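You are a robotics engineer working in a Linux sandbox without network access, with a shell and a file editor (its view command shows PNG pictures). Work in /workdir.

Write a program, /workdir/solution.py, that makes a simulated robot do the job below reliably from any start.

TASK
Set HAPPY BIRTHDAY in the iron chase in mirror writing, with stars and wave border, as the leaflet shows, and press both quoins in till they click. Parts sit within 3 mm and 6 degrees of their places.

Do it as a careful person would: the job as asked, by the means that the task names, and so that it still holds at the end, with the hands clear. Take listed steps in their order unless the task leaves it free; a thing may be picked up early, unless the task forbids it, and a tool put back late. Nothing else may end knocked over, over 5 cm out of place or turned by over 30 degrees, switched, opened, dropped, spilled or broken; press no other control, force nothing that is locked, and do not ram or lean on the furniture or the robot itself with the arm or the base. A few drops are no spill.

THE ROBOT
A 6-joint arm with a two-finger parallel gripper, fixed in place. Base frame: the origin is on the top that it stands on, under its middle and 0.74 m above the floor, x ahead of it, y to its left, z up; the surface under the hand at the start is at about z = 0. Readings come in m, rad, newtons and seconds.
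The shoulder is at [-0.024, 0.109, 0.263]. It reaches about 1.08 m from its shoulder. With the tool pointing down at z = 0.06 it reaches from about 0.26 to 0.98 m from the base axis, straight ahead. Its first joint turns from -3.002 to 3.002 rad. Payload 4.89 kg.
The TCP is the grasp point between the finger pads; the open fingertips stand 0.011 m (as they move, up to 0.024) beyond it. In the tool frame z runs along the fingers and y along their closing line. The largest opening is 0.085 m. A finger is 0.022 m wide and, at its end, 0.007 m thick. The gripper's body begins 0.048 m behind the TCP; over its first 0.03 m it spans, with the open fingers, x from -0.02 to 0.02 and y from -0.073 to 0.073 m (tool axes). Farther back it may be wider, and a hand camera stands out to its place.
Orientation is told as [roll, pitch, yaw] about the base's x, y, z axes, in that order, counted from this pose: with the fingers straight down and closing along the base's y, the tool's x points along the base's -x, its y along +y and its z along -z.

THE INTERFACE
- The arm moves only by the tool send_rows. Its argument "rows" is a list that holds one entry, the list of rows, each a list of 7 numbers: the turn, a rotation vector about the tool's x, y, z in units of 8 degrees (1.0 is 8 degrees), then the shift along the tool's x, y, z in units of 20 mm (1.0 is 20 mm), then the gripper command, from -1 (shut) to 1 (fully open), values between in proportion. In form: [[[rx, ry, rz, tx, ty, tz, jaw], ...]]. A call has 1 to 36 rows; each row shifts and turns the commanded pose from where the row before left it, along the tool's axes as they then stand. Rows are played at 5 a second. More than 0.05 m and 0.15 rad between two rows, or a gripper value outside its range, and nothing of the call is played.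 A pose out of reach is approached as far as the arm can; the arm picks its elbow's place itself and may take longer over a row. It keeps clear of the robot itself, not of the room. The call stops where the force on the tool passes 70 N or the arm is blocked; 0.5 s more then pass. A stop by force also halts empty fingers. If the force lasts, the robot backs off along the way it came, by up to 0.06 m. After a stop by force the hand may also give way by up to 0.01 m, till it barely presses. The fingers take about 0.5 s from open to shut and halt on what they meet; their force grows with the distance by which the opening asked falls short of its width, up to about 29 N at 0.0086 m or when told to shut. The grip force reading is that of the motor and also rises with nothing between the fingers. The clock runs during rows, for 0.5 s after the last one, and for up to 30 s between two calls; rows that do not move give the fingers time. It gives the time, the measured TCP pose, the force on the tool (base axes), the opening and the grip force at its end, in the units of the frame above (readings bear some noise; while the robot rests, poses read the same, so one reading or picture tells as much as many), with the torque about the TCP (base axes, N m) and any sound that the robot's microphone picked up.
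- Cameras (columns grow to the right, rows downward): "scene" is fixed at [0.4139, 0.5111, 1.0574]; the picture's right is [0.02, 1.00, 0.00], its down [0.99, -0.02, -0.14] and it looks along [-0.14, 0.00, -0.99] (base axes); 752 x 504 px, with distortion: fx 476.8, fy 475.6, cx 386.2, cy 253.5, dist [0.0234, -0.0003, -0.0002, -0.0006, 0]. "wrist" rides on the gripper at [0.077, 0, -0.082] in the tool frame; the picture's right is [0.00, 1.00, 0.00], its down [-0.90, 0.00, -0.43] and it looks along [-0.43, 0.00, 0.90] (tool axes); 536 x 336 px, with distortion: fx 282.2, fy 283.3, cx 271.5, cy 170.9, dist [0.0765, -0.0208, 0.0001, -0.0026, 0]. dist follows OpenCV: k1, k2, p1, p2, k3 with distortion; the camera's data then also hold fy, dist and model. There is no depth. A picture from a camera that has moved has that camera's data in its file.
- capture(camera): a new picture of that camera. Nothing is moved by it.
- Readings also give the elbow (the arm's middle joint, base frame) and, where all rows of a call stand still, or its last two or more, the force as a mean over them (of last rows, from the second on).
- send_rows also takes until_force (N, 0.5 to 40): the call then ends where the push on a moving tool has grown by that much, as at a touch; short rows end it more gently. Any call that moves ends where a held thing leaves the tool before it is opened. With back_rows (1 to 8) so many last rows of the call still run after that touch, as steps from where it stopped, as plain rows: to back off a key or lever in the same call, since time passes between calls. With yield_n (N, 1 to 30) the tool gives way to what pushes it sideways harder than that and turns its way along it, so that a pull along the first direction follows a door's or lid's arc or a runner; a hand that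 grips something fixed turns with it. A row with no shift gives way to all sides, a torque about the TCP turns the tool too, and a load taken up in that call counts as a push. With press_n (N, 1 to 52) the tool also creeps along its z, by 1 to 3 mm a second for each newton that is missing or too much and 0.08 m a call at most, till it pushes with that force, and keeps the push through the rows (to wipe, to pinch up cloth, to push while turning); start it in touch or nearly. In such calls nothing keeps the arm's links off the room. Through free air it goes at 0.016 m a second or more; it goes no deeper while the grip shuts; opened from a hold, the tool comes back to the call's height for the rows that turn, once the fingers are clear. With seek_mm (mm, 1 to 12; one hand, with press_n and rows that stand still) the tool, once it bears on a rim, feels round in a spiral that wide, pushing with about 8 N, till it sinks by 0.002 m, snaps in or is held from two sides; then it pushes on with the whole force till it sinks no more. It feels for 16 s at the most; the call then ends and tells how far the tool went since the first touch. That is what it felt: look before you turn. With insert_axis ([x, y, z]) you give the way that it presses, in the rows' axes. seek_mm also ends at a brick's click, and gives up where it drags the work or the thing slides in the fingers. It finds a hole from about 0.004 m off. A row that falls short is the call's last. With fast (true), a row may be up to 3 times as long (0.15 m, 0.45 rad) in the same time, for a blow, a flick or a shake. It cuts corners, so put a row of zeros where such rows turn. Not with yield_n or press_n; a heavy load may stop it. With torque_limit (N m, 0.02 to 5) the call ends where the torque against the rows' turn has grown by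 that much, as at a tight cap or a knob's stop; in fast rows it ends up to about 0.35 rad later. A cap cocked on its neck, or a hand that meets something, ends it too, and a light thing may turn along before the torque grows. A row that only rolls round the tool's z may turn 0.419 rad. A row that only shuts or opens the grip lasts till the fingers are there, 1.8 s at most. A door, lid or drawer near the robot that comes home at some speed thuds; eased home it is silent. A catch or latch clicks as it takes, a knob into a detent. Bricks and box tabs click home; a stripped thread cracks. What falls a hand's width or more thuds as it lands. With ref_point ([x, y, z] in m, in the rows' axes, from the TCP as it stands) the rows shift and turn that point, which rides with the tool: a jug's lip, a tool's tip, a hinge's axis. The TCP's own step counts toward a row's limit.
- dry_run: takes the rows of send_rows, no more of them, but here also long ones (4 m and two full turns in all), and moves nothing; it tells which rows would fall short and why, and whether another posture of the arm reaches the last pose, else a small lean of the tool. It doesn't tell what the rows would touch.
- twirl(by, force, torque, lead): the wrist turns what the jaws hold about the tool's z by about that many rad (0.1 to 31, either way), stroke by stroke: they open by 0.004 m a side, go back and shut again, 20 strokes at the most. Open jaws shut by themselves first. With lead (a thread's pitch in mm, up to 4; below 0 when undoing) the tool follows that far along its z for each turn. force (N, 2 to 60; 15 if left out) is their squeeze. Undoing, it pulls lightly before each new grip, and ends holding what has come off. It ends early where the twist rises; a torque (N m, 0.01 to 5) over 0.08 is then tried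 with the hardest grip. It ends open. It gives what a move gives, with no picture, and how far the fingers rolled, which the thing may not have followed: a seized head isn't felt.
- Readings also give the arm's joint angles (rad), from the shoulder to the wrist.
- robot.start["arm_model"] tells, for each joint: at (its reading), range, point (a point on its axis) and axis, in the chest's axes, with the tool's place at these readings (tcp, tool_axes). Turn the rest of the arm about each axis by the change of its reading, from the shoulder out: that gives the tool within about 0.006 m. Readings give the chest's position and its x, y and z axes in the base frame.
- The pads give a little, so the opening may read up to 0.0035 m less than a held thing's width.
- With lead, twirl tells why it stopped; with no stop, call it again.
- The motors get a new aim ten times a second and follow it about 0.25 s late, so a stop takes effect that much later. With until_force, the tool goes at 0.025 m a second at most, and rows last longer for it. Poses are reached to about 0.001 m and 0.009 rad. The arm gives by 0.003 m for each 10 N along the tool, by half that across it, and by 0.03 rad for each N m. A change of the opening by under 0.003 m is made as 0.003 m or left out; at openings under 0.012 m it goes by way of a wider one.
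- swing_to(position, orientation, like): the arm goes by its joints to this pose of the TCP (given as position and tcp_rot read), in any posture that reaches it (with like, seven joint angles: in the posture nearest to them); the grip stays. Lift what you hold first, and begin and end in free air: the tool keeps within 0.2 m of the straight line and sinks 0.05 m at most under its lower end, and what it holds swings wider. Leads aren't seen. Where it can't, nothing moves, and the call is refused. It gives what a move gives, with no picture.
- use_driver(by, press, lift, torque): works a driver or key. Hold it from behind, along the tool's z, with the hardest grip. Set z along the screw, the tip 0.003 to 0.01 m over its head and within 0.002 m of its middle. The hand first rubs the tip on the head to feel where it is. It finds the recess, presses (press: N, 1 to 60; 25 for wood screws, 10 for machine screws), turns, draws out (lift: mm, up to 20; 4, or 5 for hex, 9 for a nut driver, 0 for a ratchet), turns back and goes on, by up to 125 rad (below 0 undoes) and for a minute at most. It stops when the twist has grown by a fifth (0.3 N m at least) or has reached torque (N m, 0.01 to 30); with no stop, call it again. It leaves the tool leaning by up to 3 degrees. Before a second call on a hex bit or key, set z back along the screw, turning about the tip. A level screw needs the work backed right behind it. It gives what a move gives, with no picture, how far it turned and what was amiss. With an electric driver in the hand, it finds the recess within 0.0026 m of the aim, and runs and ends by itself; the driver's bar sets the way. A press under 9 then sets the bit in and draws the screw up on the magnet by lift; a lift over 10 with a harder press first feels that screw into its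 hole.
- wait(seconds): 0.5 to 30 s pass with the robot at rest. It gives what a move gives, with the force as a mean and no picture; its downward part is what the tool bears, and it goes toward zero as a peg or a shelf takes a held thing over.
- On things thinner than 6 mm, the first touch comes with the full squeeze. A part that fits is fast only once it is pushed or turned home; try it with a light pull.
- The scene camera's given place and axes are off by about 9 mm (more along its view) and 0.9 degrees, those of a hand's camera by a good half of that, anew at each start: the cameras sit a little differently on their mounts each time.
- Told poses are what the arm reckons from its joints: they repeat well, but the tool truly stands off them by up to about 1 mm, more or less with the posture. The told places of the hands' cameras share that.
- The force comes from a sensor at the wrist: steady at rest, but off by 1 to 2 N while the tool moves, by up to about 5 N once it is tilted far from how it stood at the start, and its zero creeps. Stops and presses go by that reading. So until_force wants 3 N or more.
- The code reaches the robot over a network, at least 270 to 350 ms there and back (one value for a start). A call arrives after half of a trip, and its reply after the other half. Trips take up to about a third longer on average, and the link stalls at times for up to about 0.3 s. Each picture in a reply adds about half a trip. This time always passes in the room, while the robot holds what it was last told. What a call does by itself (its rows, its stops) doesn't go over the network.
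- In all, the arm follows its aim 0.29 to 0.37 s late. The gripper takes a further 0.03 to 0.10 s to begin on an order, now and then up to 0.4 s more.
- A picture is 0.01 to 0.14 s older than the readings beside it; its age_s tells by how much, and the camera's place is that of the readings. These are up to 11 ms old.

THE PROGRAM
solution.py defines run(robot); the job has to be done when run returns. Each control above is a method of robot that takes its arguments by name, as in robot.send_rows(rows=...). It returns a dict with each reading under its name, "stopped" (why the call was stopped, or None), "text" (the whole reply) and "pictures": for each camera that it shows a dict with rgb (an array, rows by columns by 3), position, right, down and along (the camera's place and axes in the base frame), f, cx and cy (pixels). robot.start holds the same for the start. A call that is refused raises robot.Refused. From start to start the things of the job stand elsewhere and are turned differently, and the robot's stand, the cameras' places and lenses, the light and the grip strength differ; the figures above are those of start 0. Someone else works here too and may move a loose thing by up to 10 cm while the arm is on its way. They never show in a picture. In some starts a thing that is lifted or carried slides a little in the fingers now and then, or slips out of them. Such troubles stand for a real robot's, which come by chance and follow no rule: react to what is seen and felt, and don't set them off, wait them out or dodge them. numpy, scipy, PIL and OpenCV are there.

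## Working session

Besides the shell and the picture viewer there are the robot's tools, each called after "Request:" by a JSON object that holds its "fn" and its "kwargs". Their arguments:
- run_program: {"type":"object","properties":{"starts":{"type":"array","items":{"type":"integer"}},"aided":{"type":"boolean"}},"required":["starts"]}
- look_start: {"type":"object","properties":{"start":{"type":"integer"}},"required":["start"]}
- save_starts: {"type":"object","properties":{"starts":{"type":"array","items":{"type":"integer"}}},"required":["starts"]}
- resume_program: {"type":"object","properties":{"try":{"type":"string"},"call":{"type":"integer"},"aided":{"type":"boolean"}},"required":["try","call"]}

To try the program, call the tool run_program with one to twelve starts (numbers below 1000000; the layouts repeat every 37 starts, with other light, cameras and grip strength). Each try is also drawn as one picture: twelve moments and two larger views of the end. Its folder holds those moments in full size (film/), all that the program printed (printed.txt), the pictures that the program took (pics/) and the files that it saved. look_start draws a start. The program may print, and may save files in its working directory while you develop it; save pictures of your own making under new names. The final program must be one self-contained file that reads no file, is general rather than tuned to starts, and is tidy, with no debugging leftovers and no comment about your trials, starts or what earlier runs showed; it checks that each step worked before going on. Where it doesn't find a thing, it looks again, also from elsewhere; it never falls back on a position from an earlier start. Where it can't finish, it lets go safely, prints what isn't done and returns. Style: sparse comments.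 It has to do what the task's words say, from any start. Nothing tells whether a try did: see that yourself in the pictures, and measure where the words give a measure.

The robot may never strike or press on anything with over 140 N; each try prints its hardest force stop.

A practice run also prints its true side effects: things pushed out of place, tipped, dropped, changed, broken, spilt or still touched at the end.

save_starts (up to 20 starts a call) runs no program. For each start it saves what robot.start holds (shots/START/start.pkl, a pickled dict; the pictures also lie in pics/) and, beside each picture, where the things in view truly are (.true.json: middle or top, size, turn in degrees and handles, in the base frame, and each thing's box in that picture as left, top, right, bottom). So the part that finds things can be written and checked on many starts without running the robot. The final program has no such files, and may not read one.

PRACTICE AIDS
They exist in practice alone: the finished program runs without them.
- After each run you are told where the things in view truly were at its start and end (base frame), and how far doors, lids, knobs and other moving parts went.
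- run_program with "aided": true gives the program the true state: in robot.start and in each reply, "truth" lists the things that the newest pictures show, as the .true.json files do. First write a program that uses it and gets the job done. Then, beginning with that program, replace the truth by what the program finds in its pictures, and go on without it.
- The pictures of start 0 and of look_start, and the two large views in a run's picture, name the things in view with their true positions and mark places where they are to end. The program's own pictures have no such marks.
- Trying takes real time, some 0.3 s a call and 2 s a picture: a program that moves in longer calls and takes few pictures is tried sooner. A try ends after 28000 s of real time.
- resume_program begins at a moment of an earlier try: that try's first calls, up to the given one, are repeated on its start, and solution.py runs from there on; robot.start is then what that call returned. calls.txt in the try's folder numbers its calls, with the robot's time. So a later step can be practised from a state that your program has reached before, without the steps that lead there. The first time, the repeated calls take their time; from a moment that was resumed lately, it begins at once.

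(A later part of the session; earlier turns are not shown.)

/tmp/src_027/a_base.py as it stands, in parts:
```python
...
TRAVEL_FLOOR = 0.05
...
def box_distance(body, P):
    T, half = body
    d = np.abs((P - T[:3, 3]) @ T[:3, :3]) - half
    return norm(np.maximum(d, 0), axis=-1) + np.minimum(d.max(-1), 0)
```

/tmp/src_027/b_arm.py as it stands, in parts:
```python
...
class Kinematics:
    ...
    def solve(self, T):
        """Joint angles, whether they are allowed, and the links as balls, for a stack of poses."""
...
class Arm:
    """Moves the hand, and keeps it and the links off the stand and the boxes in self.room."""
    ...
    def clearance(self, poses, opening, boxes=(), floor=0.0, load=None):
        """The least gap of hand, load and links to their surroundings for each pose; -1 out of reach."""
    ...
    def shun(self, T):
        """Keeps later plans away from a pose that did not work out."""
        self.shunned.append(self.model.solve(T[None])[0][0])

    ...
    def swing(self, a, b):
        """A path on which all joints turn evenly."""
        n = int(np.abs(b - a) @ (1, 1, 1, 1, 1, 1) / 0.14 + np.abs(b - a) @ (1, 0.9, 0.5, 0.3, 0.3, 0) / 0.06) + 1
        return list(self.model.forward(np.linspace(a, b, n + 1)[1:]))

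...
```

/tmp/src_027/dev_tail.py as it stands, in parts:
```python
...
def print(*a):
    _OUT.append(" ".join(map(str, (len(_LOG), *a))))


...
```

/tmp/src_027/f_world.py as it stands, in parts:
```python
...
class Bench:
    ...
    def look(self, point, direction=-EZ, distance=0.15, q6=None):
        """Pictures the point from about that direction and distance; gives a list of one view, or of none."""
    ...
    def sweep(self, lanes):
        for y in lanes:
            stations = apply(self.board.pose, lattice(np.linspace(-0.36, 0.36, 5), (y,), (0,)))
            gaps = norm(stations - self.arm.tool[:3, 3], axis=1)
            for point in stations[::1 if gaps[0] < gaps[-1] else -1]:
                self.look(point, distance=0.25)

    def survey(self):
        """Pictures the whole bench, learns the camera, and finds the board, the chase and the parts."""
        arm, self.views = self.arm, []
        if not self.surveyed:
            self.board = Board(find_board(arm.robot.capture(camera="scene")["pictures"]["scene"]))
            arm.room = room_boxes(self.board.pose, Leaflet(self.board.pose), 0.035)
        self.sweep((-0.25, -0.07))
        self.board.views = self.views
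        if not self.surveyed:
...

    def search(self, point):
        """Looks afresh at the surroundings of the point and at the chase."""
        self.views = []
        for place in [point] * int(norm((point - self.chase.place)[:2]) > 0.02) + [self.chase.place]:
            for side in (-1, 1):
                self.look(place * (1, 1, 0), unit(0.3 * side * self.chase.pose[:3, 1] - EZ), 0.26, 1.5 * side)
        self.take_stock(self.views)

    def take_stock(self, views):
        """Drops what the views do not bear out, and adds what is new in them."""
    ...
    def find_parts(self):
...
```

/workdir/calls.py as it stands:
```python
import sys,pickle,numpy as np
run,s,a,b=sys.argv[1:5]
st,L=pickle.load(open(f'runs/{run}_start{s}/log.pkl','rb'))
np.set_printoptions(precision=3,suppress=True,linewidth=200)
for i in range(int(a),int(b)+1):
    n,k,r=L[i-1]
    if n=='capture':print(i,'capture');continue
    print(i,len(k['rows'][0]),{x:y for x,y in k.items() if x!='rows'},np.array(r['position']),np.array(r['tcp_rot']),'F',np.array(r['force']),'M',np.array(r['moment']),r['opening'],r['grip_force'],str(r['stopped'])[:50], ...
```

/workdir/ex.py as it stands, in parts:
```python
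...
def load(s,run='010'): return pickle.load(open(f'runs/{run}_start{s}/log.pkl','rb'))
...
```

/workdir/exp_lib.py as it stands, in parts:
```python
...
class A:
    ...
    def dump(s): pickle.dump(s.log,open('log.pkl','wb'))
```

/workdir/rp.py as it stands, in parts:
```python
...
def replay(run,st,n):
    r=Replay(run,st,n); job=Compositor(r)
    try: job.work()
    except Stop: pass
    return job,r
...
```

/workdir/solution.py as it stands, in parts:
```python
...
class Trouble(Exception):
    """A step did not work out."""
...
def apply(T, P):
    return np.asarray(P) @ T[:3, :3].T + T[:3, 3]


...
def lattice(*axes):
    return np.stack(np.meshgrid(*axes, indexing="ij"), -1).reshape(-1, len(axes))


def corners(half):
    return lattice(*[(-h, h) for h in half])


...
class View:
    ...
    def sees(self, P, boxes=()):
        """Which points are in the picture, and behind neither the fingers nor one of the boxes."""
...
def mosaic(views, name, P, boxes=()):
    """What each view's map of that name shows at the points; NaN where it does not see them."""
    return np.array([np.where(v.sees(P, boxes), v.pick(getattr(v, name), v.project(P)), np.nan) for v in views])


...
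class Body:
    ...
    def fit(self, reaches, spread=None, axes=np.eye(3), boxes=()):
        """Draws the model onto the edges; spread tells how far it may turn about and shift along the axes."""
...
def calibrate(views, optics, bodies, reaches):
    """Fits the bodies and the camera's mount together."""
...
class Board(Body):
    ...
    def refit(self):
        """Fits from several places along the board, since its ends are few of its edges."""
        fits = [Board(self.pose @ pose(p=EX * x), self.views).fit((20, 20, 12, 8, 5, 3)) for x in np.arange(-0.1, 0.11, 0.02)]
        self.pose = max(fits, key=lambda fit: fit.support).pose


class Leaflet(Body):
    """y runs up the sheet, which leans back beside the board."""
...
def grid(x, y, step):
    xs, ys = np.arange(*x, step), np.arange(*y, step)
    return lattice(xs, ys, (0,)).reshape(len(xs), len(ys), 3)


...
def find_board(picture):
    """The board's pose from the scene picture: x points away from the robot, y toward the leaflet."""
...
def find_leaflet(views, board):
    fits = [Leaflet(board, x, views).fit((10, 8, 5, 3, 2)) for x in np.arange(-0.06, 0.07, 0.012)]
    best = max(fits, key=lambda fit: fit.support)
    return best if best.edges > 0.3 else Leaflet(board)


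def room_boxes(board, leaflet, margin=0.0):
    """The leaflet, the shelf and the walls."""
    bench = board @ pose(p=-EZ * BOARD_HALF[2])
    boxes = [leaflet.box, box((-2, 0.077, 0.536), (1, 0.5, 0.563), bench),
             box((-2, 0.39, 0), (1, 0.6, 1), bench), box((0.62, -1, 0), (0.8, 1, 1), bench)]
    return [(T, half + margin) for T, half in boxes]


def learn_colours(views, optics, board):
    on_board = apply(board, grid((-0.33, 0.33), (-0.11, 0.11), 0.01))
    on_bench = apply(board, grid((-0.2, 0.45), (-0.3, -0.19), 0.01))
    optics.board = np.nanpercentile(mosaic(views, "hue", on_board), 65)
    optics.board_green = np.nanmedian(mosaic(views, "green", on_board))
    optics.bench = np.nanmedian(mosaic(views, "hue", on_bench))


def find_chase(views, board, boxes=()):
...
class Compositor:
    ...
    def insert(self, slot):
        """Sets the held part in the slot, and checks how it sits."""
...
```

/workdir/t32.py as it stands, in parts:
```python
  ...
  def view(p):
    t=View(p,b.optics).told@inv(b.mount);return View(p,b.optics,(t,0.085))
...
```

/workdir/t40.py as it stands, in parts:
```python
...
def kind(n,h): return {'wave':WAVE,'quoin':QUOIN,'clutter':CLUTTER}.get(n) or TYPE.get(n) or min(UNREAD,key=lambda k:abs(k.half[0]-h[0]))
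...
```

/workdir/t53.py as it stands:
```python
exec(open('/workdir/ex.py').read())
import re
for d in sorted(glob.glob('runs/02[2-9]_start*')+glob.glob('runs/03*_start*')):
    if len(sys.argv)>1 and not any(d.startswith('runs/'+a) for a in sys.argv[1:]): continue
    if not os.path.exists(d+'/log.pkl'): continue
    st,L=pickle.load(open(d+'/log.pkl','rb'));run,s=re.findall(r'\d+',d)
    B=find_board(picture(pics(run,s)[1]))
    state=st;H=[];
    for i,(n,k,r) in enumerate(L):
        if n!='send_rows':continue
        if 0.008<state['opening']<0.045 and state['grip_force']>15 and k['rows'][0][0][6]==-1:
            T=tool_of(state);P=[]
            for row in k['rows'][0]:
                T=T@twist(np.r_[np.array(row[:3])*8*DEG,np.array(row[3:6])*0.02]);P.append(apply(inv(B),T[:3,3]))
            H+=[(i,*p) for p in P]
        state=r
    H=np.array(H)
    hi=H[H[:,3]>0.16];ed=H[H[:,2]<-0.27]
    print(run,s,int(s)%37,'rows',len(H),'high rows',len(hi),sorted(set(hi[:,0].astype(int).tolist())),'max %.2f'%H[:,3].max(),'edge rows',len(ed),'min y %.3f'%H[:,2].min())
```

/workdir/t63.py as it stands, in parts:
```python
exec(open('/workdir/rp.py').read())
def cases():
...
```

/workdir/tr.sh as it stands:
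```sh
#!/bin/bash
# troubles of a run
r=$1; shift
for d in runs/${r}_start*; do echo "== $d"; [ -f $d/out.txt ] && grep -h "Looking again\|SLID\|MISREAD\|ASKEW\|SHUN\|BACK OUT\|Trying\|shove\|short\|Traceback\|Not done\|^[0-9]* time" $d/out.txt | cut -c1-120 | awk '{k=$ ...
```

Request:
{"fn": "run_program", "kwargs": {"starts": [339,358,348,335,342,364], "aided": true}}

```text
start 339: the program ran to its end; ended at 1345 s after 536 calls; force stops 0; side effects: none; picture: runs/027_start339/film.png
truly, at the start (base frame, m): iron chase middle [0.21, -0.535, 0.017], turned 177.0 degrees; star block middle [0.44, -0.256, 0.021], turned -170.0 degrees; letter h block middle [0.367, -0.428, 0.021], turned -144.0 degrees; letter a block middle [0.225, -0.782, 0.021], turned -96.0 degrees; letter p block middle [0.274, -0.194, 0.021], turned 99.0 degrees; letter p block middle [0.285, -0.41, 0.021], turned 148.0 degrees; letter y block middle [0.366, -0.942, 0.017], turned 11.0 degrees; star block middle [0.31, -0.856, 0.021], turned -128.0 degrees; letter b block middle [0.378, -0.713, 0.021], turned 69.0 degrees; letter i block middle [0.255, -0.241, 0.021], turned -112.0 degrees; letter r block middle [0.273, -0.911, 0.021], turned -85.0 degrees; letter t block middle [0.156, -0.386, 0.012], turned -178.0 degrees; letter h block middle [0.234, -0.716, 0.021], turned -40.0 degrees; letter d block middle [0.154, -0.291, 0.017], turned 123.0 degrees; letter a block middle [0.203, -0.819, 0.021], turned -92.0 degrees; letter y block middle [0.414, -0.201, 0.021], turned -58.0 degrees
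truly, at the end (base frame, m): iron chase middle [0.209, -0.535, 0.017], turned 177.0 degrees; star block middle [0.255, -0.583, 0.028], turned 177.0 degrees; letter h block middle [0.204, -0.529, 0.027], turned 177.0 degrees; letter a block middle [0.177, -0.579, 0.027], turned 177.0 degrees; letter p block middle [0.214, -0.581, 0.028], turned 177.0 degrees; letter p block middle [0.195, -0.58, 0.027], turned 177.0 degrees; letter y block middle [0.258, -0.531, 0.028], turned 177.0 degrees; star block middle [0.139, -0.577, 0.026], turned 177.0 degrees; letter b block middle [0.139, -0.525, 0.026], turned 177.0 degrees; letter i block middle [0.154, -0.526, 0.026], turned 177.0 degrees; letter r block middle [0.17, -0.527, 0.027], turned 177.0 degrees; letter t block middle [0.187, -0.528, 0.027], turned 177.0 degrees; letter h block middle [0.159, -0.579, 0.027], turned 177.0 degrees; letter d block middle [0.221, -0.529, 0.028], turned 177.0 degrees; letter a block middle [0.239, -0.53, 0.028], turned 177.0 degrees; letter y block middle [0.234, -0.582, 0.028], turned 177.0 degrees
1 troubles; 536 The forme is set, and both quoins have clicked. 536 time 1344.1 cpu 216 calls 536 pictures 142

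start 358: the program ran to its end; ended at 1380 s after 527 calls; force stops 0; side effects: none; picture: runs/027_start358/film.png
truly, at the start (base frame, m): iron chase middle [0.201, 0.59, 0.019], turned 45.0 degrees; star block middle [-0.093, 0.469, 0.021], turned -119.0 degrees; letter h block middle [-0.006, 0.584, 0.021], turned 0.0 degrees; letter a block middle [0.43, 0.728, 0.021], turned -15.0 degrees; letter p block middle [0.083, 0.642, 0.021], turned 7.0 degrees; letter y block middle [0.309, 0.9, 0.021], turned -141.0 degrees; star block middle [0.466, 0.861, 0.018], turned -68.0 degrees; letter b block middle [0.29, 0.785, 0.021], turned -48.0 degrees; letter i block middle [0.248, 0.454, 0.006], turned 124.0 degrees; letter r block middle [0.399, 0.891, 0.021], turned -103.0 degrees; letter t block middle [0.175, 0.422, 0.021], turned -167.0 degrees; letter h block middle [0.353, 0.654, 0.021], turned 31.0 degrees; letter d block middle [-0.017, 0.409, 0.021], turned -104.0 degrees; letter a block middle [0.449, 0.786, 0.021], turned 12.0 degrees; letter y block middle [-0.113, 0.422, 0.021], turned 118.0 degrees; wave border middle [0.074, 0.745, 0.009], turned -136.0 degrees
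truly, at the end (base frame, m): iron chase middle [0.202, 0.591, 0.019], turned 45.0 degrees; star block middle [0.217, 0.671, 0.029], turned 45.0 degrees; letter h block middle [0.21, 0.59, 0.029], turned 45.0 degrees; letter a block middle [0.191, 0.644, 0.029], turned 45.0 degrees; letter p block middle [0.164, 0.618, 0.029], turned 45.0 degrees; letter p block middle [0.178, 0.631, 0.029], turned 45.0 degrees; letter y block middle [0.172, 0.552, 0.029], turned 45.0 degrees; star block middle [0.135, 0.589, 0.029], turned 45.0 degrees; letter b block middle [0.256, 0.636, 0.029], turned 45.0 degrees; letter i block middle [0.245, 0.626, 0.029], turned -135.0 degrees; letter r block middle [0.234, 0.614, 0.029], turned 45.0 degrees; letter t block middle [0.222, 0.602, 0.029], turned 45.0 degrees; letter h block middle [0.204, 0.657, 0.029], turned 45.0 degrees; letter d block middle [0.198, 0.578, 0.029], turned 45.0 degrees; letter a block middle [0.185, 0.565, 0.029], turned 45.0 degrees; letter y block middle [0.15, 0.604, 0.029], turned 45.0 degrees
0 troubles; 527 The forme is set, and both quoins have clicked. 527 time 1379.0 cpu 258 calls 527 pictures 132

start 348: the program ran to its end; ended at 1951 s after 696 calls; force stops 0; side effects: none; picture: runs/027_start348/film.png
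truly, at the start (base frame, m): iron chase middle [0.528, -0.305, 0.019], turned -125.0 degrees; star block middle [0.42, -0.058, 0.021], turned -39.0 degrees; letter h block middle [0.511, -0.108, 0.021], turned 54.0 degrees; letter a block middle [0.696, -0.517, 0.021], turned 40.0 degrees; letter p block middle [0.276, -0.362, 0.012], turned -38.0 degrees; letter p block middle [0.449, -0.12, 0.021], turned 97.0 degrees; letter y block middle [0.853, -0.311, 0.01], turned 4.0 degrees; star block middle [0.837, -0.515, 0.011], turned 114.0 degrees; letter b block middle [0.732, -0.365, 0.021], turned 71.0 degrees; letter i block middle [0.205, -0.094, 0.021], turned -68.0 degrees; letter r block middle [0.764, -0.458, 0.021], turned 13.0 degrees; letter t block middle [0.328, -0.25, 0.017], turned -39.0 degrees; letter h block middle [0.602, -0.424, 0.021], turned -45.0 degrees; letter d block middle [0.345, -0.047, 0.021], turned -73.0 degrees; letter a block middle [0.759, -0.572, 0.017], turned -90.0 degrees; letter y block middle [0.448, 0.042, 0.021], turned -31.0 degrees
truly, at the end (base frame, m): iron chase middle [0.528, -0.305, 0.019], turned -125.0 degrees; star block middle [0.526, -0.387, 0.029], turned -125.0 degrees; letter h block middle [0.52, -0.306, 0.029], turned -125.0 degrees; letter a block middle [0.548, -0.356, 0.029], turned -125.0 degrees; letter p block middle [0.559, -0.341, 0.029], turned -125.0 degrees; letter p block middle [0.57, -0.326, 0.029], turned -125.0 degrees; letter y block middle [0.551, -0.262, 0.029], turned -126.0 degrees; star block middle [0.593, -0.293, 0.029], turned -125.0 degrees; letter b block middle [0.482, -0.359, 0.029], turned -125.0 degrees; letter i block middle [0.491, -0.347, 0.029], turned -125.0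 degrees; letter r block middle [0.5, -0.334, 0.029], turned -125.0 degrees; letter t block middle [0.51, -0.319, 0.029], turned -125.0 degrees; letter h block middle [0.537, -0.371, 0.029], turned -125.0 degrees; letter d block middle [0.53, -0.292, 0.029], turned -125.0 degrees; letter a block middle [0.54, -0.278, 0.029], turned -125.0 degrees; letter y block middle [0.581, -0.309, 0.029], turned -125.0 degrees
1 troubles; 696 The forme is set, and both quoins have clicked. 696 time 1950.9 cpu 359 calls 696 pictures 173

start 335: the program ran to its end; ended at 1439 s after 535 calls; force stops 0; side effects: none; picture: runs/027_start335/film.png
truly, at the start (base frame, m): iron chase middle [0.151, -0.51, 0.019], turned 68.0 degrees; star block middle [0.238, -0.126, 0.017], turned 175.0 degrees; letter h block middle [0.334, -0.363, 0.021], turned 148.0 degrees; letter a block middle [0.186, -0.691, 0.021], turned 5.0 degrees; letter p block middle [0.277, -0.179, 0.021], turned -147.0 degrees; letter p block middle [0.24, -0.345, 0.021], turned -93.0 degrees; letter y block middle [0.287, -0.878, 0.021], turned 162.0 degrees; star block middle [0.368, -0.834, 0.021], turned 62.0 degrees; letter b block middle [0.318, -0.656, 0.021], turned 102.0 degrees; letter i block middle [0.251, -0.244, 0.021], turned -132.0 degrees; letter r block middle [0.218, -0.861, 0.021], turned 128.0 degrees; letter t block middle [0.125, -0.349, 0.021], turned -90.0 degrees; letter h block middle [0.144, -0.666, 0.021], turned 35.0 degrees; letter d block middle [0.087, -0.291, 0.009], turned -62.0 degrees; letter a block middle [0.175, -0.789, 0.021], turned -87.0 degrees; letter y block middle [0.336, -0.152, 0.021], turned -159.0 degrees
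truly, at the end (base frame, m): iron chase middle [0.151, -0.51, 0.019], turned 68.0 degrees; star block middle [0.091, -0.538, 0.029], turned 68.0 degrees; letter h block middle [0.16, -0.507, 0.029], turned 68.0 degrees; letter a block middle [0.12, -0.465, 0.029], turned 68.0 degrees; letter p block middle [0.106, -0.5, 0.029], turned 68.0 degrees; letter p block middle [0.113, -0.482, 0.029], turned 68.0 degrees; letter y block middle [0.099, -0.518, 0.029], turned 68.0 degrees; star block middle [0.135, -0.43, 0.029], turned 68.0 degrees; letter b block middle [0.184, -0.447, 0.029], turned 68.0 degrees; letter i block middle [0.178, -0.461, 0.029], turned -112.0 degrees; letter r block middle [0.172, -0.476, 0.029], turned 68.0 degrees; letter t block middle [0.166, -0.492, 0.029], turned 68.0 degrees; letter h block middle [0.127, -0.448, 0.029], turned 68.0 degrees; letter d block middle [0.153, -0.524, 0.029], turned 68.0 degrees; letter a block middle [0.146, -0.54, 0.029], turned 68.0 degrees; letter y block middle [0.139, -0.558, 0.029], turned 68.0 degrees
0 troubles; 535 The forme is set, and both quoins have clicked. 535 time 1437.8 cpu 226 calls 535 pictures 132

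start 342: the program ran to its end; ended at 1294 s after 508 calls; force stops 0; side effects: none; picture: runs/027_start342/film.png
truly, at the start (base frame, m): iron chase middle [0.166, 0.555, 0.019], turned 45.0 degrees; star block middle [-0.154, 0.518, 0.011], turned 147.0 degrees; letter h block middle [-0.063, 0.476, 0.021], turned -96.0 degrees; letter a block middle [0.366, 0.658, 0.021], turned -165.0 degrees; letter p block middle [0.243, 0.41, 0.012], turned -152.0 degrees; letter p block middle [0.061, 0.471, 0.021], turned 99.0 degrees; letter y block middle [0.262, 0.904, 0.021], turned 6.0 degrees; star block middle [0.388, 0.882, 0.011], turned -162.0 degrees; letter b block middle [0.253, 0.734, 0.021], turned 129.0 degrees; letter i block middle [0.283, 0.45, 0.012], turned 104.0 degrees; letter r block middle [0.368, 0.775, 0.021], turned -135.0 degrees; letter t block middle [0.016, 0.371, 0.021], turned -163.0 degrees; letter h block middle [0.312, 0.624, 0.021], turned -21.0 degrees; letter d block middle [0.067, 0.278, 0.016], turned 61.0 degrees; letter a block middle [0.361, 0.577, 0.017], turned -105.0 degrees; letter y block middle [-0.138, 0.353, 0.021], turned 128.0 degrees
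truly, at the end (base frame, m): iron chase middle [0.166, 0.556, 0.019], turned 45.0 degrees; star block middle [0.182, 0.635, 0.029], turned 45.0 degrees; letter h block middle [0.168, 0.621, 0.029], turned 45.0 degrees; letter a block middle [0.15, 0.53, 0.029], turned 45.0 degrees; letter p block middle [0.129, 0.583, 0.029], turned 45.0 degrees; letter p block middle [0.142, 0.596, 0.029], turned 45.0 degrees; letter y block middle [0.137, 0.517, 0.029], turned 45.0 degrees; star block middle [0.1, 0.554, 0.029], turned 45.0 degrees; letter b block middle [0.22, 0.601, 0.029], turned 45.0 degrees; letter i block middle [0.21, 0.59, 0.029], turned 45.0 degrees; letter r block middle [0.199, 0.579, 0.029], turned 45.0 degrees; letter t block middle [0.187, 0.567, 0.029], turned 45.0 degrees; letter h block middle [0.175, 0.555, 0.029], turned 45.0 degrees; letter d block middle [0.162, 0.542, 0.029], turned 45.0 degrees; letter a block middle [0.155, 0.609, 0.029], turned 45.0 degrees; letter y block middle [0.115, 0.569, 0.029], turned 45.0 degrees
1 troubles; 508 The forme is set, and both quoins have clicked. 508 time 1293.5 cpu 209 calls 508 pictures 131

start 364: the program ran to its end; ended at 1239 s after 526 calls; force stops 0; side effects: none; picture: runs/027_start364/film.png
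truly, at the start (base frame, m): iron chase middle [0.233, 0.538, 0.017], turned 139.0 degrees; star block middle [-0.123, 0.406, 0.021], turned 63.0 degrees; letter h block middle [0.176, 0.704, 0.021], turned -62.0 degrees; letter a block middle [0.4, 0.702, 0.021], turned 106.0 degrees; letter p block middle [0.1, 0.393, 0.021], turned -121.0 degrees; letter p block middle [-0.091, 0.576, 0.01], turned -61.0 degrees; letter y block middle [0.315, 0.897, 0.021], turned -122.0 degrees; star block middle [0.302, 0.801, 0.021], turned -68.0 degrees; letter b block middle [0.245, 0.779, 0.021], turned -136.0 degrees; letter i block middle [0.025, 0.279, 0.021], turned -66.0 degrees; letter r block middle [0.413, 0.873, 0.021], turned 10.0 degrees; letter t block middle [-0.013, 0.434, 0.021], turned 51.0 degrees; letter h block middle [0.423, 0.755, 0.021], turned 54.0 degrees; letter d block middle [0.193, 0.335, 0.012], turned 80.0 degrees; letter a block middle [0.485, 0.822, 0.021], turned 87.0 degrees; letter y block middle [-0.1, 0.331, 0.01], turned 164.0 degrees
truly, at the end (base frame, m): iron chase middle [0.233, 0.537, 0.017], turned 139.0 degrees; star block middle [0.238, 0.471, 0.027], turned 139.0 degrees; letter h block middle [0.167, 0.535, 0.028], turned 139.0 degrees; letter a block middle [0.18, 0.523, 0.028], turned 139.0 degrees; letter p block middle [0.194, 0.511, 0.028], turned 139.0 degrees; letter p block middle [0.208, 0.498, 0.027], turned 139.0 degrees; letter y block middle [0.223, 0.485, 0.027], turned 139.0 degrees; star block middle [0.152, 0.548, 0.029], turned 139.0 degrees; letter b block middle [0.185, 0.589, 0.029], turned 139.0 degrees; letter i block middle [0.195, 0.579, 0.028], turned -41.0 degrees; letter r block middle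 [0.208, 0.568, 0.028], turned 139.0 degrees; letter t block middle [0.22, 0.557, 0.028], turned 139.0 degrees; letter h block middle [0.233, 0.546, 0.028], turned 139.0 degrees; letter d block middle [0.246, 0.534, 0.027], turned 139.0 degrees; letter a block middle [0.259, 0.523, 0.027], turned 139.0 degrees; letter y block middle [0.273, 0.51, 0.027], turned 139.0 degrees
1 troubles; 526 The forme is set, and both quoins have clicked. 526 time 1238.4 cpu 188 calls 526 pictures 130
```

```bash
cd /workdir && export OMP_NUM_THREADS=1; ./tr.sh 027; python3 t53.py 027; grep -l "leant" runs/027*/calls.txt runs/027*/printed.txt; grep -h "EXC" runs/027*/out.txt | head; ls runs/027_start339 runs/027_start339/film; cat > fin.py <<'EOF'
import sys,glob,cv2,numpy as np
ims=[]
for d in sorted(sum([glob.glob(f'runs/{r}_start*') for r in sys.argv[1:]],[])):
    im=cv2.imread(d+'/film.png')[600:,640:].copy();cv2.putText(im,d[5:],(5,25),0,.8,(0,0,255),2);ims.append(im)
while len(ims)%2:ims.append(ims[0]*0)
cv2.imwrite('v/m.png',np.vstack([np.hstack(ims[i:i+2]) for i in range(0,len(ims),2)]))
EOF
python3 fin.py 027
```

```text
== runs/027_start335
4,4,4,4,4,4,4,4,4,4,4,4,6,8,8,8,8,8,8,8, | Trying another viewpoint: no free path
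458 | shove <quoin e0.63 v5 sure flat > [1000.   -0.    0.] [-177.3  140.1   13.5] [-34.6  15.7   0. ]
535 | time 1437.8 cpu 226 calls 535 pictures 132
== runs/027_start339
264 | SLID [ 0.  -0.4 -0.  -3.   0.   3.1]
320 | Looking again: no free path
364 | shove <wave e0.00 L0.00 v4 sure flat > [  -0. 1000.    0.] [-180.1  161.3    4. ] [-0.6 38.   0. ]
390 | SLID [  0.  -50.7  -0.   -0.9   0.    0.1]
536 | time 1344.1 cpu 216 calls 536 pictures 142
== runs/027_start342
111 | Looking again: 'H' is not where it was
177 | SLID [-0.  15.2  0.  -3.4  0.   2.2]
508 | time 1293.5 cpu 209 calls 508 pictures 131
== runs/027_start348
19,19,19 | Trying another viewpoint: no free path
490 | shove <wave e0.76 L0.95 v4 sure flat > [  -0.   -0. 1000.] [-62.4 128.8  16. ] [ 33.4 -47.4   0. ]
549 | Looking again: stopped in row 4: the held thing left the tool; the commanded pose is now the measured one
605 | shove <quoin e0.75 v5 sure flat > [1000.   -0.    0.] [-179.2  133.    13.5] [ 12.2 -56.7   0. ]
696 | time 1950.9 cpu 359 calls 696 pictures 173
== runs/027_start358
352 | shove <wave e0.31 L0.00 v3 sure flat > [  -0. 1000.   -0.] [ 19.  164.5   4. ] [-156.6 -151.6    0. ]
527 | time 1379.0 cpu 258 calls 527 pictures 132
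== runs/027_start364
321 | Looking again: stopped in row 5: the held thing left the tool; the commanded pose is now the measured one
371 | SLID [ 0.  18.2  0.   2.5  0.   3.7]
526 | time 1238.4 cpu 188 calls 526 pictures 130
027 335 2 rows 1482 high rows 0 [] max 0.13 edge rows 0 min y -0.168
027 339 6 rows 1523 high rows 0 [] max 0.15 edge rows 0 min y -0.167
027 342 9 rows 1376 high rows 0 [] max 0.10 edge rows 0 min y -0.267
027 348 15 rows 1781 high rows 0 [] max 0.11 edge rows 0 min y -0.266
027 358 25 rows 1433 high rows 9 [404] max 0.18 edge rows 0 min y -0.204
027 364 31 rows 1422 high rows 0 [] max 0.10 edge rows 0 min y -0.195
runs/027_start339:
calls.txt
film
film.png
log.pkl
out.txt
pics
printed.txt
solution.py

runs/027_start339/film:
00_0s.png
01_30s.png
02_91s.png
03_159s.png
04_227s.png
05_317s.png
06_439s.png
07_607s.png
08_795s.png
09_993s.png
10_1166s.png
11_1345s.png
```

View /workdir/v/m.png

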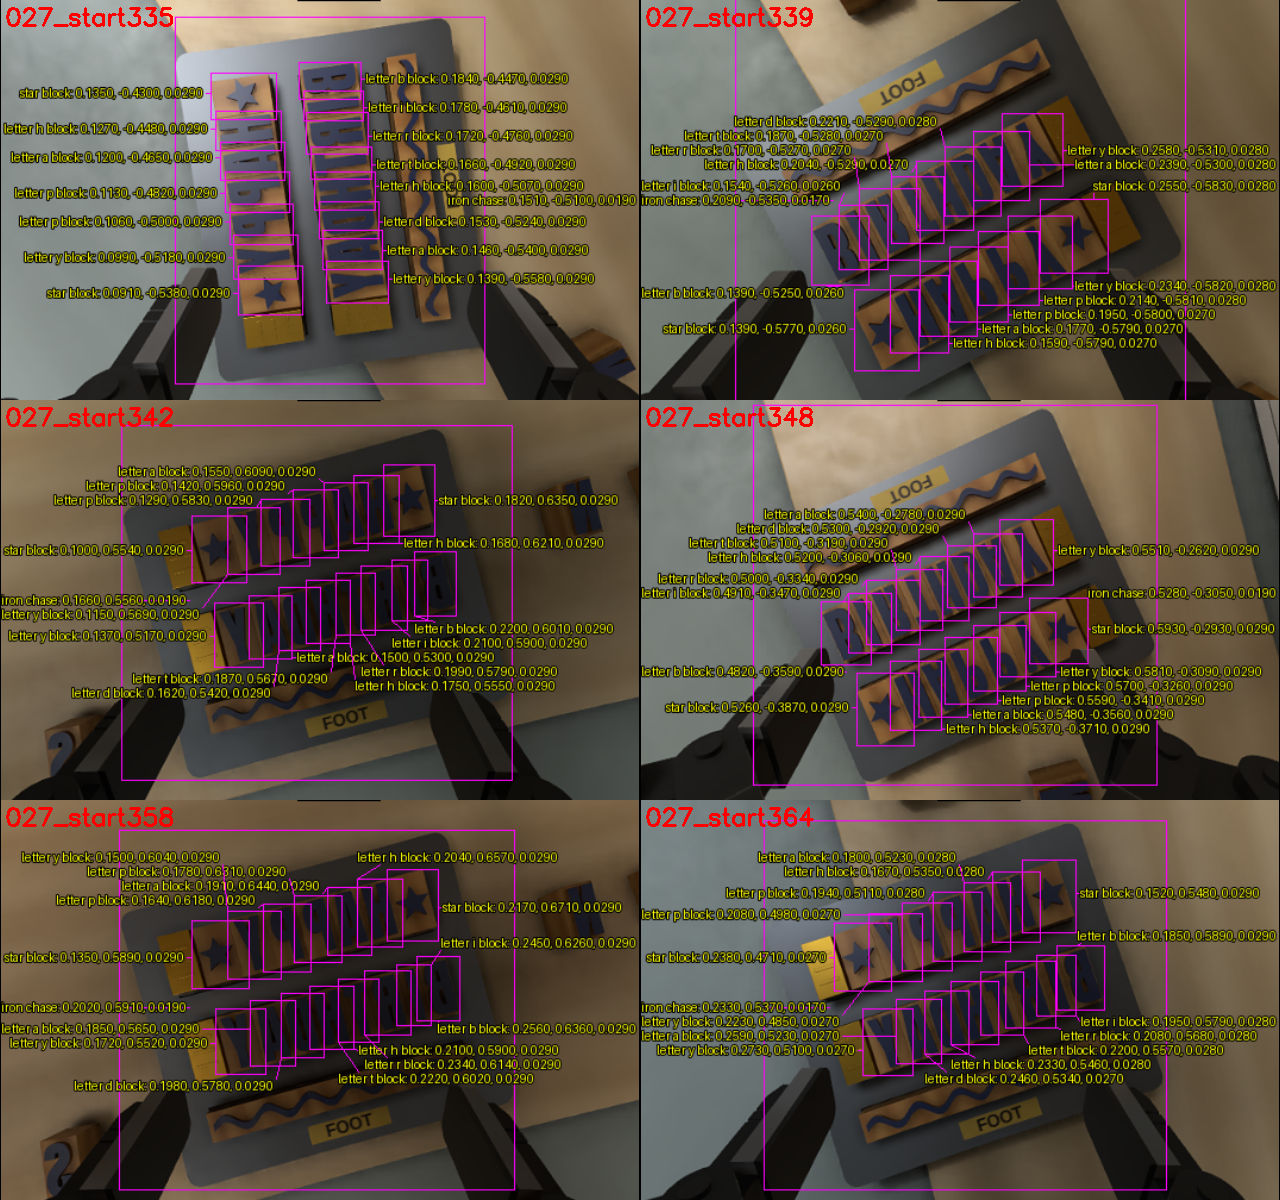

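```bash
cd /workdir && export OMP_NUM_THREADS=1; awk '{print $1}' runs/027_start335/out.txt | head -40 | uniq -c | head; python3 calls.py 027 335 1 16 | cut -c1-120; grep "^3[012][0-9] " runs/027_start339/out.txt | grep -v " part " | cut -c1-150; cat > t66.py <<'EOF'
exec(open('/workdir/rp.py').read())
orig=Arm.route
def route(self,goal,boxes=()):
    t0=time.time()
    try: return orig(self,goal,boxes)
    except Trouble:
        self.shunned.pop();op=max(self.opening,self.jaw)
        print('FAIL',self.robot.i,'from',self.aim[:3,3],self.model.solve(np.array([self.aim,goal]))[0].round(2).tolist(),'gaps',self.clearance([self.aim,goal],op,boxes,TRAVEL_FLOOR,self.load)*1e3,round(time.time()-t0,1),flush=True)
        rb=self.robot;self.robot=None;pickle.dump((self,goal,boxes),open(f'/tmp/nf_{sys.argv[2]}_{rb.i}_{len(self.shunned)}.pkl','wb'));self.robot=rb
        self.shun(goal);raise
Arm.route=route
replay(sys.argv[1],int(sys.argv[2]),int(sys.argv[3]))
EOF
python3 t66.py 027 335 14 | grep FAIL > o1.txt & python3 t66.py 027 339 322 | grep FAIL > o2.txt; wait; cat o1.txt o2.txt
```

```text
      1 0
     12 4
      1 6
      9 8
     17 71
1 capture
2 36 {} [ 0.178 -0.232  0.157] [0.066 0.365 0.029] F [ 0.5 -0.3 -0.8] M [ 0.09  0.11 -0.01] 0.0853 0.1 None 
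3 16 {} [ 0.106 -0.163  0.171] [0.307 0.78  0.445] F [ 1.   0.5 -0.9] M [0.   0.28 0.07] 0.0853 0.1 None 
4 capture
5 4 {} [ 0.213 -0.141  0.149] [0.    0.446 0.264] F [-0.3  1.1 -0.1] M [-0.12  0.    0.08] 0.0853 0.1 None 
6 capture
7 4 {} [ 0.226 -0.291  0.192] [-0.225  0.494 -0.103] F [0.2 1.2 0.1] M [-0.13  0.08  0.08] 0.0853 0.0 None 
8 capture
9 6 {} [ 0.39  -0.157  0.148] [-0.009  0.448 -0.262] F [ 1.  -0.5 -0.2] M [ 0.09  0.18 -0.02] 0.0853 0.1 None 
10 capture
11 6 {} [ 0.389 -0.319  0.148] [0.004 0.441 0.265] F [ 0.2  1.2 -0.2] M [-0.12  0.11  0.09] 0.0853 0.1 None 
12 capture
13 20 {} [ 0.331 -0.532  0.149] [ 0.     0.443 -2.358] F [0.6 0.  0. ] M [0.02 0.09 0.04] 0.0853 0.0 None 
14 capture
15 5 {} [ 0.325 -0.706  0.15 ] [-0.003  0.447 -2.614] F [-0.3 -0.2  0.7] M [ 0.01 -0.04  0.01] 0.0853 0.0 None 
16 capture
301 seated D 1 True <D e0.64 L0.97 v1 > [-16.2  -0.9 -16.8  -0.6   0.5  -0.2]
301 take <A e0.78 L0.97 v1 sure flat > [   0.    0. 1000.] [ 258.9 -106.7   16. ] lean 1.00 
303 confirm A True <A e0.82 L0.97 v1 flat > [-0.  -0.   2.6 -0.3  0.   0. ]
306 grip True 33.9m
310 sink True [-4.9  1.1  0.7] [0.4, 0.2, 0.7]
312 slide True [0.9 0.7 2.3]
315 seated A 1 True <A e0.67 L0.96 v1 > [23.9 -2.3 14.  -1.   0.5 -0.2]
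315 take <Y e0.62 L0.95 v4 sure > [108.7 335.3 935.8] [381.3  56.   11.8] lean 0.93 
317 confirm Y True <Y e0.68 L0.90 v1 > [  3.7  23.1 -17.2  -0.4  -1.2   0.5]
320 grip True 20.3m
320 shift to [   0.    0. 1000.] [-210.   -0.   16.]
320 Looking again: no free path
320 trouble 733.00
329 seated * 4 True <* e0.59 L0.93 v1 > [39.7  0.3  5.4 -0.7  1.1 -0.2]
329 seated H 4 True <H e0.92 L0.96 v1 > [27.7 -1.7  7.4 -1.4  1.5  1. ]
329 seated A 4 True <A e0.80 L0.97 v1 > [-4.6 -0.8 13.9 -1.3  1.2  0.7]
329 seated P 4 True <P e0.73 L0.92 v1 > [-24.   -0.2   0.2  -0.5   0.1   0.1]
329 seated Y 4 True <Y e0.79 L0.94 v1 > [-43.3   0.1   6.4  -1.   -0.8  -0.3]
329 seated * 4 True <* e0.67 L0.95 v1 > [-16.5  -0.3   9.9  -1.3   0.1   0.1]
329 seated B 4 True <B e0.39 L0.80 v1 > [-24.   -0.3   1.1  -0.8   0.3  -0.3]
329 seated I 4 True <I e0.66 L0.93 v1 > [24.5 -0.2  8.5 -0.4  0.5 -0.3]
329 seated R 4 True <R e0.56 L0.93 v1 > [16.1 -1.3  0.1 -0.6  1.   0.1]
329 seated A 4 True <A e0.79 L0.96 v1 > [-9.5  0.6  0.3 -0.8 -0.5  0.5]
329 confirm S True <S e0.68 L0.96 v2 flat > [ 0.   0.   6.4 -0.3 -0.2 -0. ]
329 confirm N True <N e0.55 L0.88 v1 flat > [ 0.  -0.   7.5 -1.9 -0.3 -0. ]
329 shift to [   0.    0. 1000.] [60. 90. 16.]
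FAIL 4 from [ 0.106 -0.163  0.17 ] [[-1.12, -0.24, 2.69, 2.02, 2.31, -1.28], [-1.8, 0.12, 2.3, 2.17, 1.94, -0.97]] gaps [21.747 12.198] 1.9
FAIL 4 from [ 0.106 -0.163  0.17 ] [[-1.12, -0.24, 2.69, 2.02, 2.31, -1.28], [-1.78, 0.32, 2.07, 1.95, 1.98, -1.52]] gaps [21.747 19.617] 1.2
FAIL 4 from [ 0.106 -0.163  0.17 ] [[-1.12, -0.24, 2.69, 2.02, 2.31, -1.28], [-1.82, 0.32, 2.07, 1.99, 1.93, -2.13]] gaps [21.747 10.665] 1.2
FAIL 4 from [ 0.106 -0.163  0.17 ] [[-1.12, -0.24, 2.69, 2.02, 2.31, -1.28], [-1.7, 0.43, 1.88, 2.13, 1.98, -1.14]] gaps [21.747 11.863] 1.8
FAIL 4 from [ 0.106 -0.163  0.17 ] [[-1.12, -0.24, 2.69, 2.02, 2.31, -1.28], [-1.7, 0.44, 1.87, 2.17, 1.98, -1.72]] gaps [21.747 13.196] 1.8
FAIL 4 from [ 0.106 -0.163  0.17 ] [[-1.12, -0.24, 2.69, 2.02, 2.31, -1.28], [-1.66, 0.64, 1.55, 1.7, 2.02, -0.78]] gaps [21.747 11.251] 1.3
FAIL 4 from [ 0.106 -0.163  0.17 ] [[-1.12, -0.24, 2.69, 2.02, 2.31, -1.28], [-1.66, 0.63, 1.66, 2.45, 1.99, -1.96]] gaps [21.747 11.169] 1.3
FAIL 4 from [ 0.106 -0.163  0.17 ] [[-1.12, -0.24, 2.69, 2.02, 2.31, -1.28], [-1.89, 0.93, 0.91, 1.41, 1.49, 0.18]] gaps [21.747 49.106] 1.3
FAIL 4 from [ 0.106 -0.163  0.17 ] [[-1.12, -0.24, 2.69, 2.02, 2.31, -1.28], [-1.79, 0.72, 1.32, 1.87, 1.73, -0.73]] gaps [21.747 17.888] 1.3
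FAIL 4 from [ 0.106 -0.163  0.17 ] [[-1.12, -0.24, 2.69, 2.02, 2.31, -1.28], [-1.66, 0.94, 1.09, 2.3, 1.93, -2.24]] gaps [21.747 20.021] 1.9
FAIL 4 from [ 0.106 -0.163  0.17 ] [[-1.12, -0.24, 2.69, 2.02, 2.31, -1.28], [-1.74, 0.93, 1.04, 2.18, 1.77, -2.0]] gaps [21.747 48.787] 1.4
FAIL 4 from [ 0.106 -0.163  0.17 ] [[-1.12, -0.24, 2.69, 2.02, 2.31, -1.28], [-1.64, 0.87, 1.37, 2.71, 1.98, -2.24]] gaps [21.747 11.609] 1.3
FAIL 6 from [ 0.213 -0.141  0.149] [[-0.92, -0.3, 2.68, 2.21, 1.98, -1.15], [-1.76, 0.15, 2.2, 1.93, 1.43, 0.3]] gaps [25.515 10.616] 1.3
FAIL 8 from [ 0.226 -0.291  0.192] [[-1.08, -0.05, 2.42, 2.28, 2.11, -1.02], [-1.7, 0.51, 1.68, 1.77, 1.41, 0.35]] gaps [23.928 15.592] 1.2
FAIL 8 from [ 0.226 -0.291  0.192] [[-1.08, -0.05, 2.42, 2.28, 2.11, -1.02], [-1.7, 0.44, 1.63, 1.66, 1.41, 0.35]] gaps [23.928 11.925] 1.3
FAIL 8 from [ 0.226 -0.291  0.192] [[-1.08, -0.05, 2.42, 2.28, 2.11, -1.02], [-1.7, 0.38, 1.89, 2.07, 1.37, 1.18]] gaps [23.928 10.745] 1.2
FAIL 8 from [ 0.226 -0.291  0.192] [[-1.08, -0.05, 2.42, 2.28, 2.11, -1.02], [-1.63, 0.96, 0.87, 1.39, 1.49, 0.18]] gaps [23.928 10.483] 1.3
FAIL 8 from [ 0.226 -0.291  0.192] [[-1.08, -0.05, 2.42, 2.28, 2.11, -1.02], [-1.65, 0.71, 1.32, 1.84, 1.43, 0.41]] gaps [23.928 10.911] 1.4
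FAIL 8 from [ 0.226 -0.291  0.192] [[-1.08, -0.05, 2.42, 2.28, 2.11, -1.02], [-1.81, 0.82, 1.19, 1.61, 1.15, 0.42]] gaps [23.928 34.937] 1.4
FAIL 8 from [ 0.226 -0.291  0.192] [[-1.08, -0.05, 2.42, 2.28, 2.11, -1.02], [-1.43, 1.27, 0.35, 1.55, 2.01, -1.42]] gaps [23.928 25.221] 1.4
FAIL 8 from [ 0.226 -0.291  0.192] [[-1.08, -0.05, 2.42, 2.28, 2.11, -1.02], [-1.67, 1.19, 0.44, 1.48, 1.33, 0.64]] gaps [23.928 54.996] 1.4
FAIL 8 from [ 0.226 -0.291  0.192] [[-1.08, -0.05, 2.42, 2.28, 2.11, -1.02], [-1.79, 1.01, 0.89, 1.83, 1.04, 1.02]] gaps [23.928 67.651] 1.4
FAIL 320 from [ 0.36  -0.941  0.092] [[-1.42, 1.34, 0.42, 2.11, 1.49, 0.01], [-1.42, 0.69, 2.76, 4.12, 1.34, -0.29]] gaps [    3.702 -1000.   ] 0.0
```

```bash
cd /workdir && export OMP_NUM_THREADS=1; cat > t67.py <<'EOF'
exec(open('/workdir/rp.py').read())
arm,goal,boxes=pickle.load(open('/tmp/nf_335_4_1.pkl','rb'));arm.shunned=[]
q=arm.model.solve(np.array([arm.aim,goal]))[0]
path=np.array(arm.swing(*q));Q,ok,links=arm.model.solve(path)
print(arm.model.origin)
for T,qq,L in zip(path,Q,links):
    g=[(box_distance(b,L)-arm.model.RADII) for b in [*arm.STAND,*arm.room]]
    print(qq.round(2),round(arm.clearance([T],.085,(),TRAVEL_FLOOR)[0]*1e3),[(round(x.min()*1e3),int(x.argmin())) for x in g])
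EOF
python3 t67.py; grep -c "Trying" runs/0[12]*/out.txt | grep -v ":0"
```

```text
[ 0.06  -0.     0.263]
[-1.14 -0.23  2.67  2.02  2.3  -1.28] 23 [(99, 14), (116, 8), (186, 1), (44, 34), (246, 1), (868, 1)]
[-1.15 -0.22  2.66  2.02  2.29 -1.29] 24 [(99, 14), (114, 8), (185, 1), (40, 32), (246, 1), (859, 1)]
[-1.17 -0.21  2.65  2.02  2.28 -1.29] 25 [(99, 14), (112, 8), (185, 1), (37, 32), (246, 1), (850, 1)]
[-1.18 -0.19  2.63  2.02  2.28 -1.3 ] 26 [(100, 14), (111, 8), (186, 1), (34, 32), (247, 1), (841, 1)]
[-1.2  -0.18  2.62  2.01  2.27 -1.3 ] 27 [(100, 14), (109, 8), (186, 1), (31, 32), (248, 1), (832, 1)]
[-1.21 -0.17  2.6   2.01  2.26 -1.31] 27 [(100, 14), (108, 8), (188, 1), (28, 32), (249, 1), (824, 1)]
[-1.23 -0.15  2.59  2.01  2.25 -1.31] 25 [(100, 14), (107, 8), (190, 1), (25, 32), (251, 1), (815, 1)]
[-1.24 -0.14  2.58  2.01  2.25 -1.32] 22 [(100, 14), (105, 8), (191, 1), (22, 32), (252, 1), (806, 1)]
[-1.26 -0.13  2.56  2.01  2.24 -1.33] 20 [(101, 14), (104, 8), (194, 1), (20, 32), (254, 1), (797, 1)]
[-1.27 -0.12  2.55  2.01  2.23 -1.33] 17 [(101, 14), (103, 8), (196, 1), (17, 32), (256, 1), (788, 1)]
[-1.29 -0.1   2.53  2.    2.22 -1.34] 15 [(101, 14), (101, 8), (198, 1), (15, 32), (258, 1), (779, 1)]
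[-1.3  -0.09  2.52  2.    2.22 -1.34] 13 [(101, 14), (100, 8), (201, 1), (13, 32), (260, 1), (770, 1)]
[-1.32 -0.08  2.51  2.    2.21 -1.35] 11 [(101, 14), (99, 8), (203, 1), (11, 32), (263, 1), (761, 1)]
[-1.33 -0.07  2.49  2.    2.2  -1.35] 9 [(101, 14), (98, 9), (206, 1), (9, 32), (266, 1), (752, 1)]
[-1.35 -0.05  2.48  2.    2.19 -1.36] 8 [(101, 14), (96, 9), (209, 1), (8, 32), (269, 1), (743, 1)]
[-1.36 -0.04  2.47  2.    2.19 -1.36] 6 [(102, 14), (93, 9), (212, 1), (6, 32), (272, 1), (735, 1)]
[-1.38 -0.03  2.45  1.99  2.18 -1.37] 5 [(102, 14), (91, 9), (216, 1), (5, 32), (276, 1), (726, 1)]
[-1.39 -0.01  2.44  1.99  2.17 -1.38] 4 [(102, 14), (89, 9), (219, 1), (4, 32), (279, 1), (717, 1)]
[-1.41 -0.    2.42  1.99  2.17 -1.38] 3 [(102, 14), (87, 9), (223, 1), (3, 32), (283, 1), (708, 1)]
[-1.42  0.01  2.41  1.99  2.16 -1.39] 2 [(102, 14), (85, 9), (226, 1), (2, 32), (287, 1), (699, 1)]
[-1.43  0.02  2.4   1.99  2.15 -1.39] 1 [(102, 14), (83, 9), (230, 1), (1, 32), (292, 1), (691, 1)]
[-1.45  0.04  2.38  1.99  2.14 -1.4 ] 0 [(102, 14), (82, 9), (234, 1), (0, 32), (296, 1), (682, 1)]
[-1.46  0.05  2.37  1.99  2.14 -1.4 ] -1 [(102, 14), (80, 9), (238, 1), (-1, 32), (301, 1), (674, 1)]
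[-1.48  0.06  2.35  1.98  2.13 -1.41] -1 [(102, 14), (78, 9), (243, 1), (-1, 32), (301, 33), (665, 1)]
[-1.49  0.07  2.34  1.98  2.12 -1.41] -1 [(102, 14), (76, 9), (247, 1), (-1, 32), (301, 33), (657, 1)]
[-1.51  0.09  2.33  1.98  2.11 -1.42] -2 [(102, 14), (75, 9), (252, 1), (-2, 32), (301, 33), (649, 1)]
[-1.52  0.1   2.31  1.98  2.11 -1.43] -2 [(102, 14), (73, 9), (257, 1), (-2, 32), (301, 33), (640, 1)]
[-1.54  0.11  2.3   1.98  2.1  -1.43] -2 [(102, 14), (70, 9), (261, 1), (-2, 32), (302, 33), (632, 1)]
[-1.55  0.13  2.28  1.98  2.09 -1.44] -1 [(102, 14), (68, 9), (267, 1), (-1, 32), (302, 33), (624, 1)]
[-1.57  0.14  2.27  1.97  2.08 -1.44] -1 [(102, 14), (65, 11), (272, 1), (-1, 32), (303, 33), (616, 1)]
[-1.58  0.15  2.26  1.97  2.08 -1.45] -1 [(102, 14), (62, 11), (277, 1), (-1, 32), (304, 32), (608, 1)]
[-1.6   0.16  2.24  1.97  2.07 -1.45] 0 [(102, 14), (58, 11), (283, 1), (0, 32), (305, 32), (601, 1)]
[-1.61  0.18  2.23  1.97  2.06 -1.46] 1 [(102, 14), (55, 11), (287, 14), (1, 32), (306, 32), (593, 1)]
[-1.63  0.19  2.21  1.97  2.05 -1.46] 2 [(102, 14), (51, 11), (286, 14), (2, 32), (307, 32), (586, 1)]
[-1.64  0.2   2.2   1.97  2.05 -1.47] 3 [(102, 14), (48, 11), (285, 14), (3, 32), (309, 32), (578, 1)]
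[-1.66  0.21  2.19  1.96  2.04 -1.48] 4 [(102, 14), (45, 11), (284, 14), (4, 32), (310, 32), (571, 1)]
[-1.67  0.23  2.17  1.96  2.03 -1.48] 5 [(102, 14), (41, 11), (283, 14), (5, 32), (312, 32), (564, 1)]
[-1.69  0.24  2.16  1.96  2.02 -1.49] 7 [(102, 14), (38, 11), (282, 14), (7, 32), (314, 32), (557, 1)]
[-1.7   0.25  2.14  1.96  2.02 -1.49] 9 [(102, 14), (35, 11), (280, 14), (9, 32), (317, 32), (550, 1)]
[-1.72  0.26  2.13  1.96  2.01 -1.5 ] 10 [(102, 14), (32, 11), (279, 14), (10, 32), (319, 32), (544, 1)]
[-1.73  0.28  2.12  1.96  2.   -1.5 ] 12 [(102, 14), (29, 9), (279, 14), (12, 32), (321, 32), (537, 1)]
[-1.75  0.29  2.1   1.95  1.99 -1.51] 15 [(102, 14), (26, 9), (278, 14), (15, 32), (324, 32), (531, 1)]
[-1.76  0.3   2.09  1.95  1.99 -1.51] 17 [(102, 14), (23, 11), (277, 14), (17, 32), (327, 32), (525, 1)]
[-1.78  0.32  2.07  1.95  1.98 -1.52] 20 [(102, 14), (20, 11), (276, 14), (20, 32), (330, 32), (519, 1)]
runs/013_start15/out.txt:2041
runs/013_start2/out.txt:323
runs/013_start27/out.txt:9
runs/017_start13/out.txt:4
runs/018_start15/out.txt:3
runs/018_start2/out.txt:1
runs/018_start9/out.txt:1
runs/019_start15/out.txt:3
runs/019_start2/out.txt:9
runs/019_start27/out.txt:8
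runs/019_start6/out.txt:5
runs/020_start15/out.txt:2
runs/020_start2/out.txt:9
runs/022_start126/out.txt:3
runs/026_start311/out.txt:2
runs/027_start335/out.txt:22
runs/027_start348/out.txt:3
```

```bash
cd /workdir && cat > /tmp/e7.py <<'EOF'
import sys
sys.path.insert(0, '/workdir')
from sub import sub
s = open('/workdir/src/f_world.py').read()
i, j = s.index("    def survey(self):"), s.index("    def search(self, point):")
s = s[:i] + '''    def cover(self):
        """Pictures what no view shows yet."""
        for point in apply(self.board.pose, lattice(np.arange(-0.42, 0.45, 0.06), np.arange(-0.32, 0.17, 0.06), (0.01,))):
            around = point + corners((0.025, 0.025, 0))
            free = min(box_distance(body, point) for body in self.arm.STAND) > 0.03
            if free and not np.any([view.sees(around) for view in self.views], 0).all():
                self.look(point, distance=0.25)

    def locate_board(self):
        """Finds the board roughly in the scene picture, then exactly from well clear of the furniture."""
        arm = self.arm
        self.board = Board(find_board(arm.robot.capture(camera="scene")["pictures"]["scene"]))
        arm.room = room_boxes(self.board.pose, Leaflet(self.board.pose), 0.035)
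        self.sweep((-0.25, -0.07))
        self.board.views = self.views
        learn_colours(self.views, self.optics, self.board.pose)
        calibrate(self.views, self.optics, [self.board], (40, 40, 40, 30, 30, 20, 20, 12))
        self.board.refit()
        calibrate(self.views, self.optics, [self.board], (12, 8, 8, 5))
        if self.board.fit((4, 3)).edges < 0.3:
            raise Trouble("the board is not found")
        arm.room = room_boxes(self.board.pose, Leaflet(self.board.pose))
        arm.shunned.clear()

    def locate_chase(self):
        """Finds the chase, and learns the camera's mount from views that are rolled round it."""
        calibrate(self.views, self.optics, [self.board], (12, 8, 5))
        self.chase = find_chase(self.views, self.board.pose)
        for q6, distance in ((-2.4, 0.2), (-0.8, 0.27), (0.8, 0.2), (2.4, 0.27)):
            self.look(self.chase.place, distance=distance, q6=q6)
        self.chase = find_chase(self.views, self.board.pose)
        calibrate(self.views, self.optics, [self.board, self.chase], (6, 5, 4, 3, 3, 2, 2))
        if self.chase.fit((2,)).edges < 0.25:
            raise Trouble("the chase is not found")
        iron = apply(self.chase.pose, grid((-0.09, 0.09), (-0.06, 0.07), 0.005))
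        self.optics.iron_green = np.nanmedian(mosaic(self.views, "green", iron))

    def survey(self):
        """Pictures the whole bench and finds everything on it."""
        self.views = []
        if self.surveyed:
            self.sweep((-0.25, -0.07, 0.1))
            self.cover()
            self.board.views = self.views
            self.board.refit()
            self.take_stock(self.views)
            return
        self.locate_board()
        self.sweep((0.1,))
        self.cover()
        self.locate_chase()
        self.surveyed = True
        self.arm.room = room_boxes(self.board.pose, find_leaflet(self.views, self.board.pose))
        self.find_parts()
        letters = [part for part in self.loose if part.flat and part.kind.glyph]
        calibrate(self.views, self.optics, [self.board, self.chase, *letters], (3, 3, 2, 2))
        for part in self.loose:
            part.fit((3, 2, 2))

''' + s[j:]
open('/workdir/src/f_world.py', 'w').write(s)
EOF
python3 /tmp/e7.py; ./build.sh; python3 und.py solution.py; awk 'length>130' solution.py | wc -l; awk 'length>140' solution.py; ./build.sh dev; cp -r src /tmp/src_028
```

```text
undefined {}
unused {'run': 2069, 'lettering': 435, '_': 363}
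6
            cost += 100 * (np.minimum(arm.clearance(put, self.grasp.opening, boxes), arm.clearance(hover(put), self.grasp.opening, boxes)) < 0.001)
```

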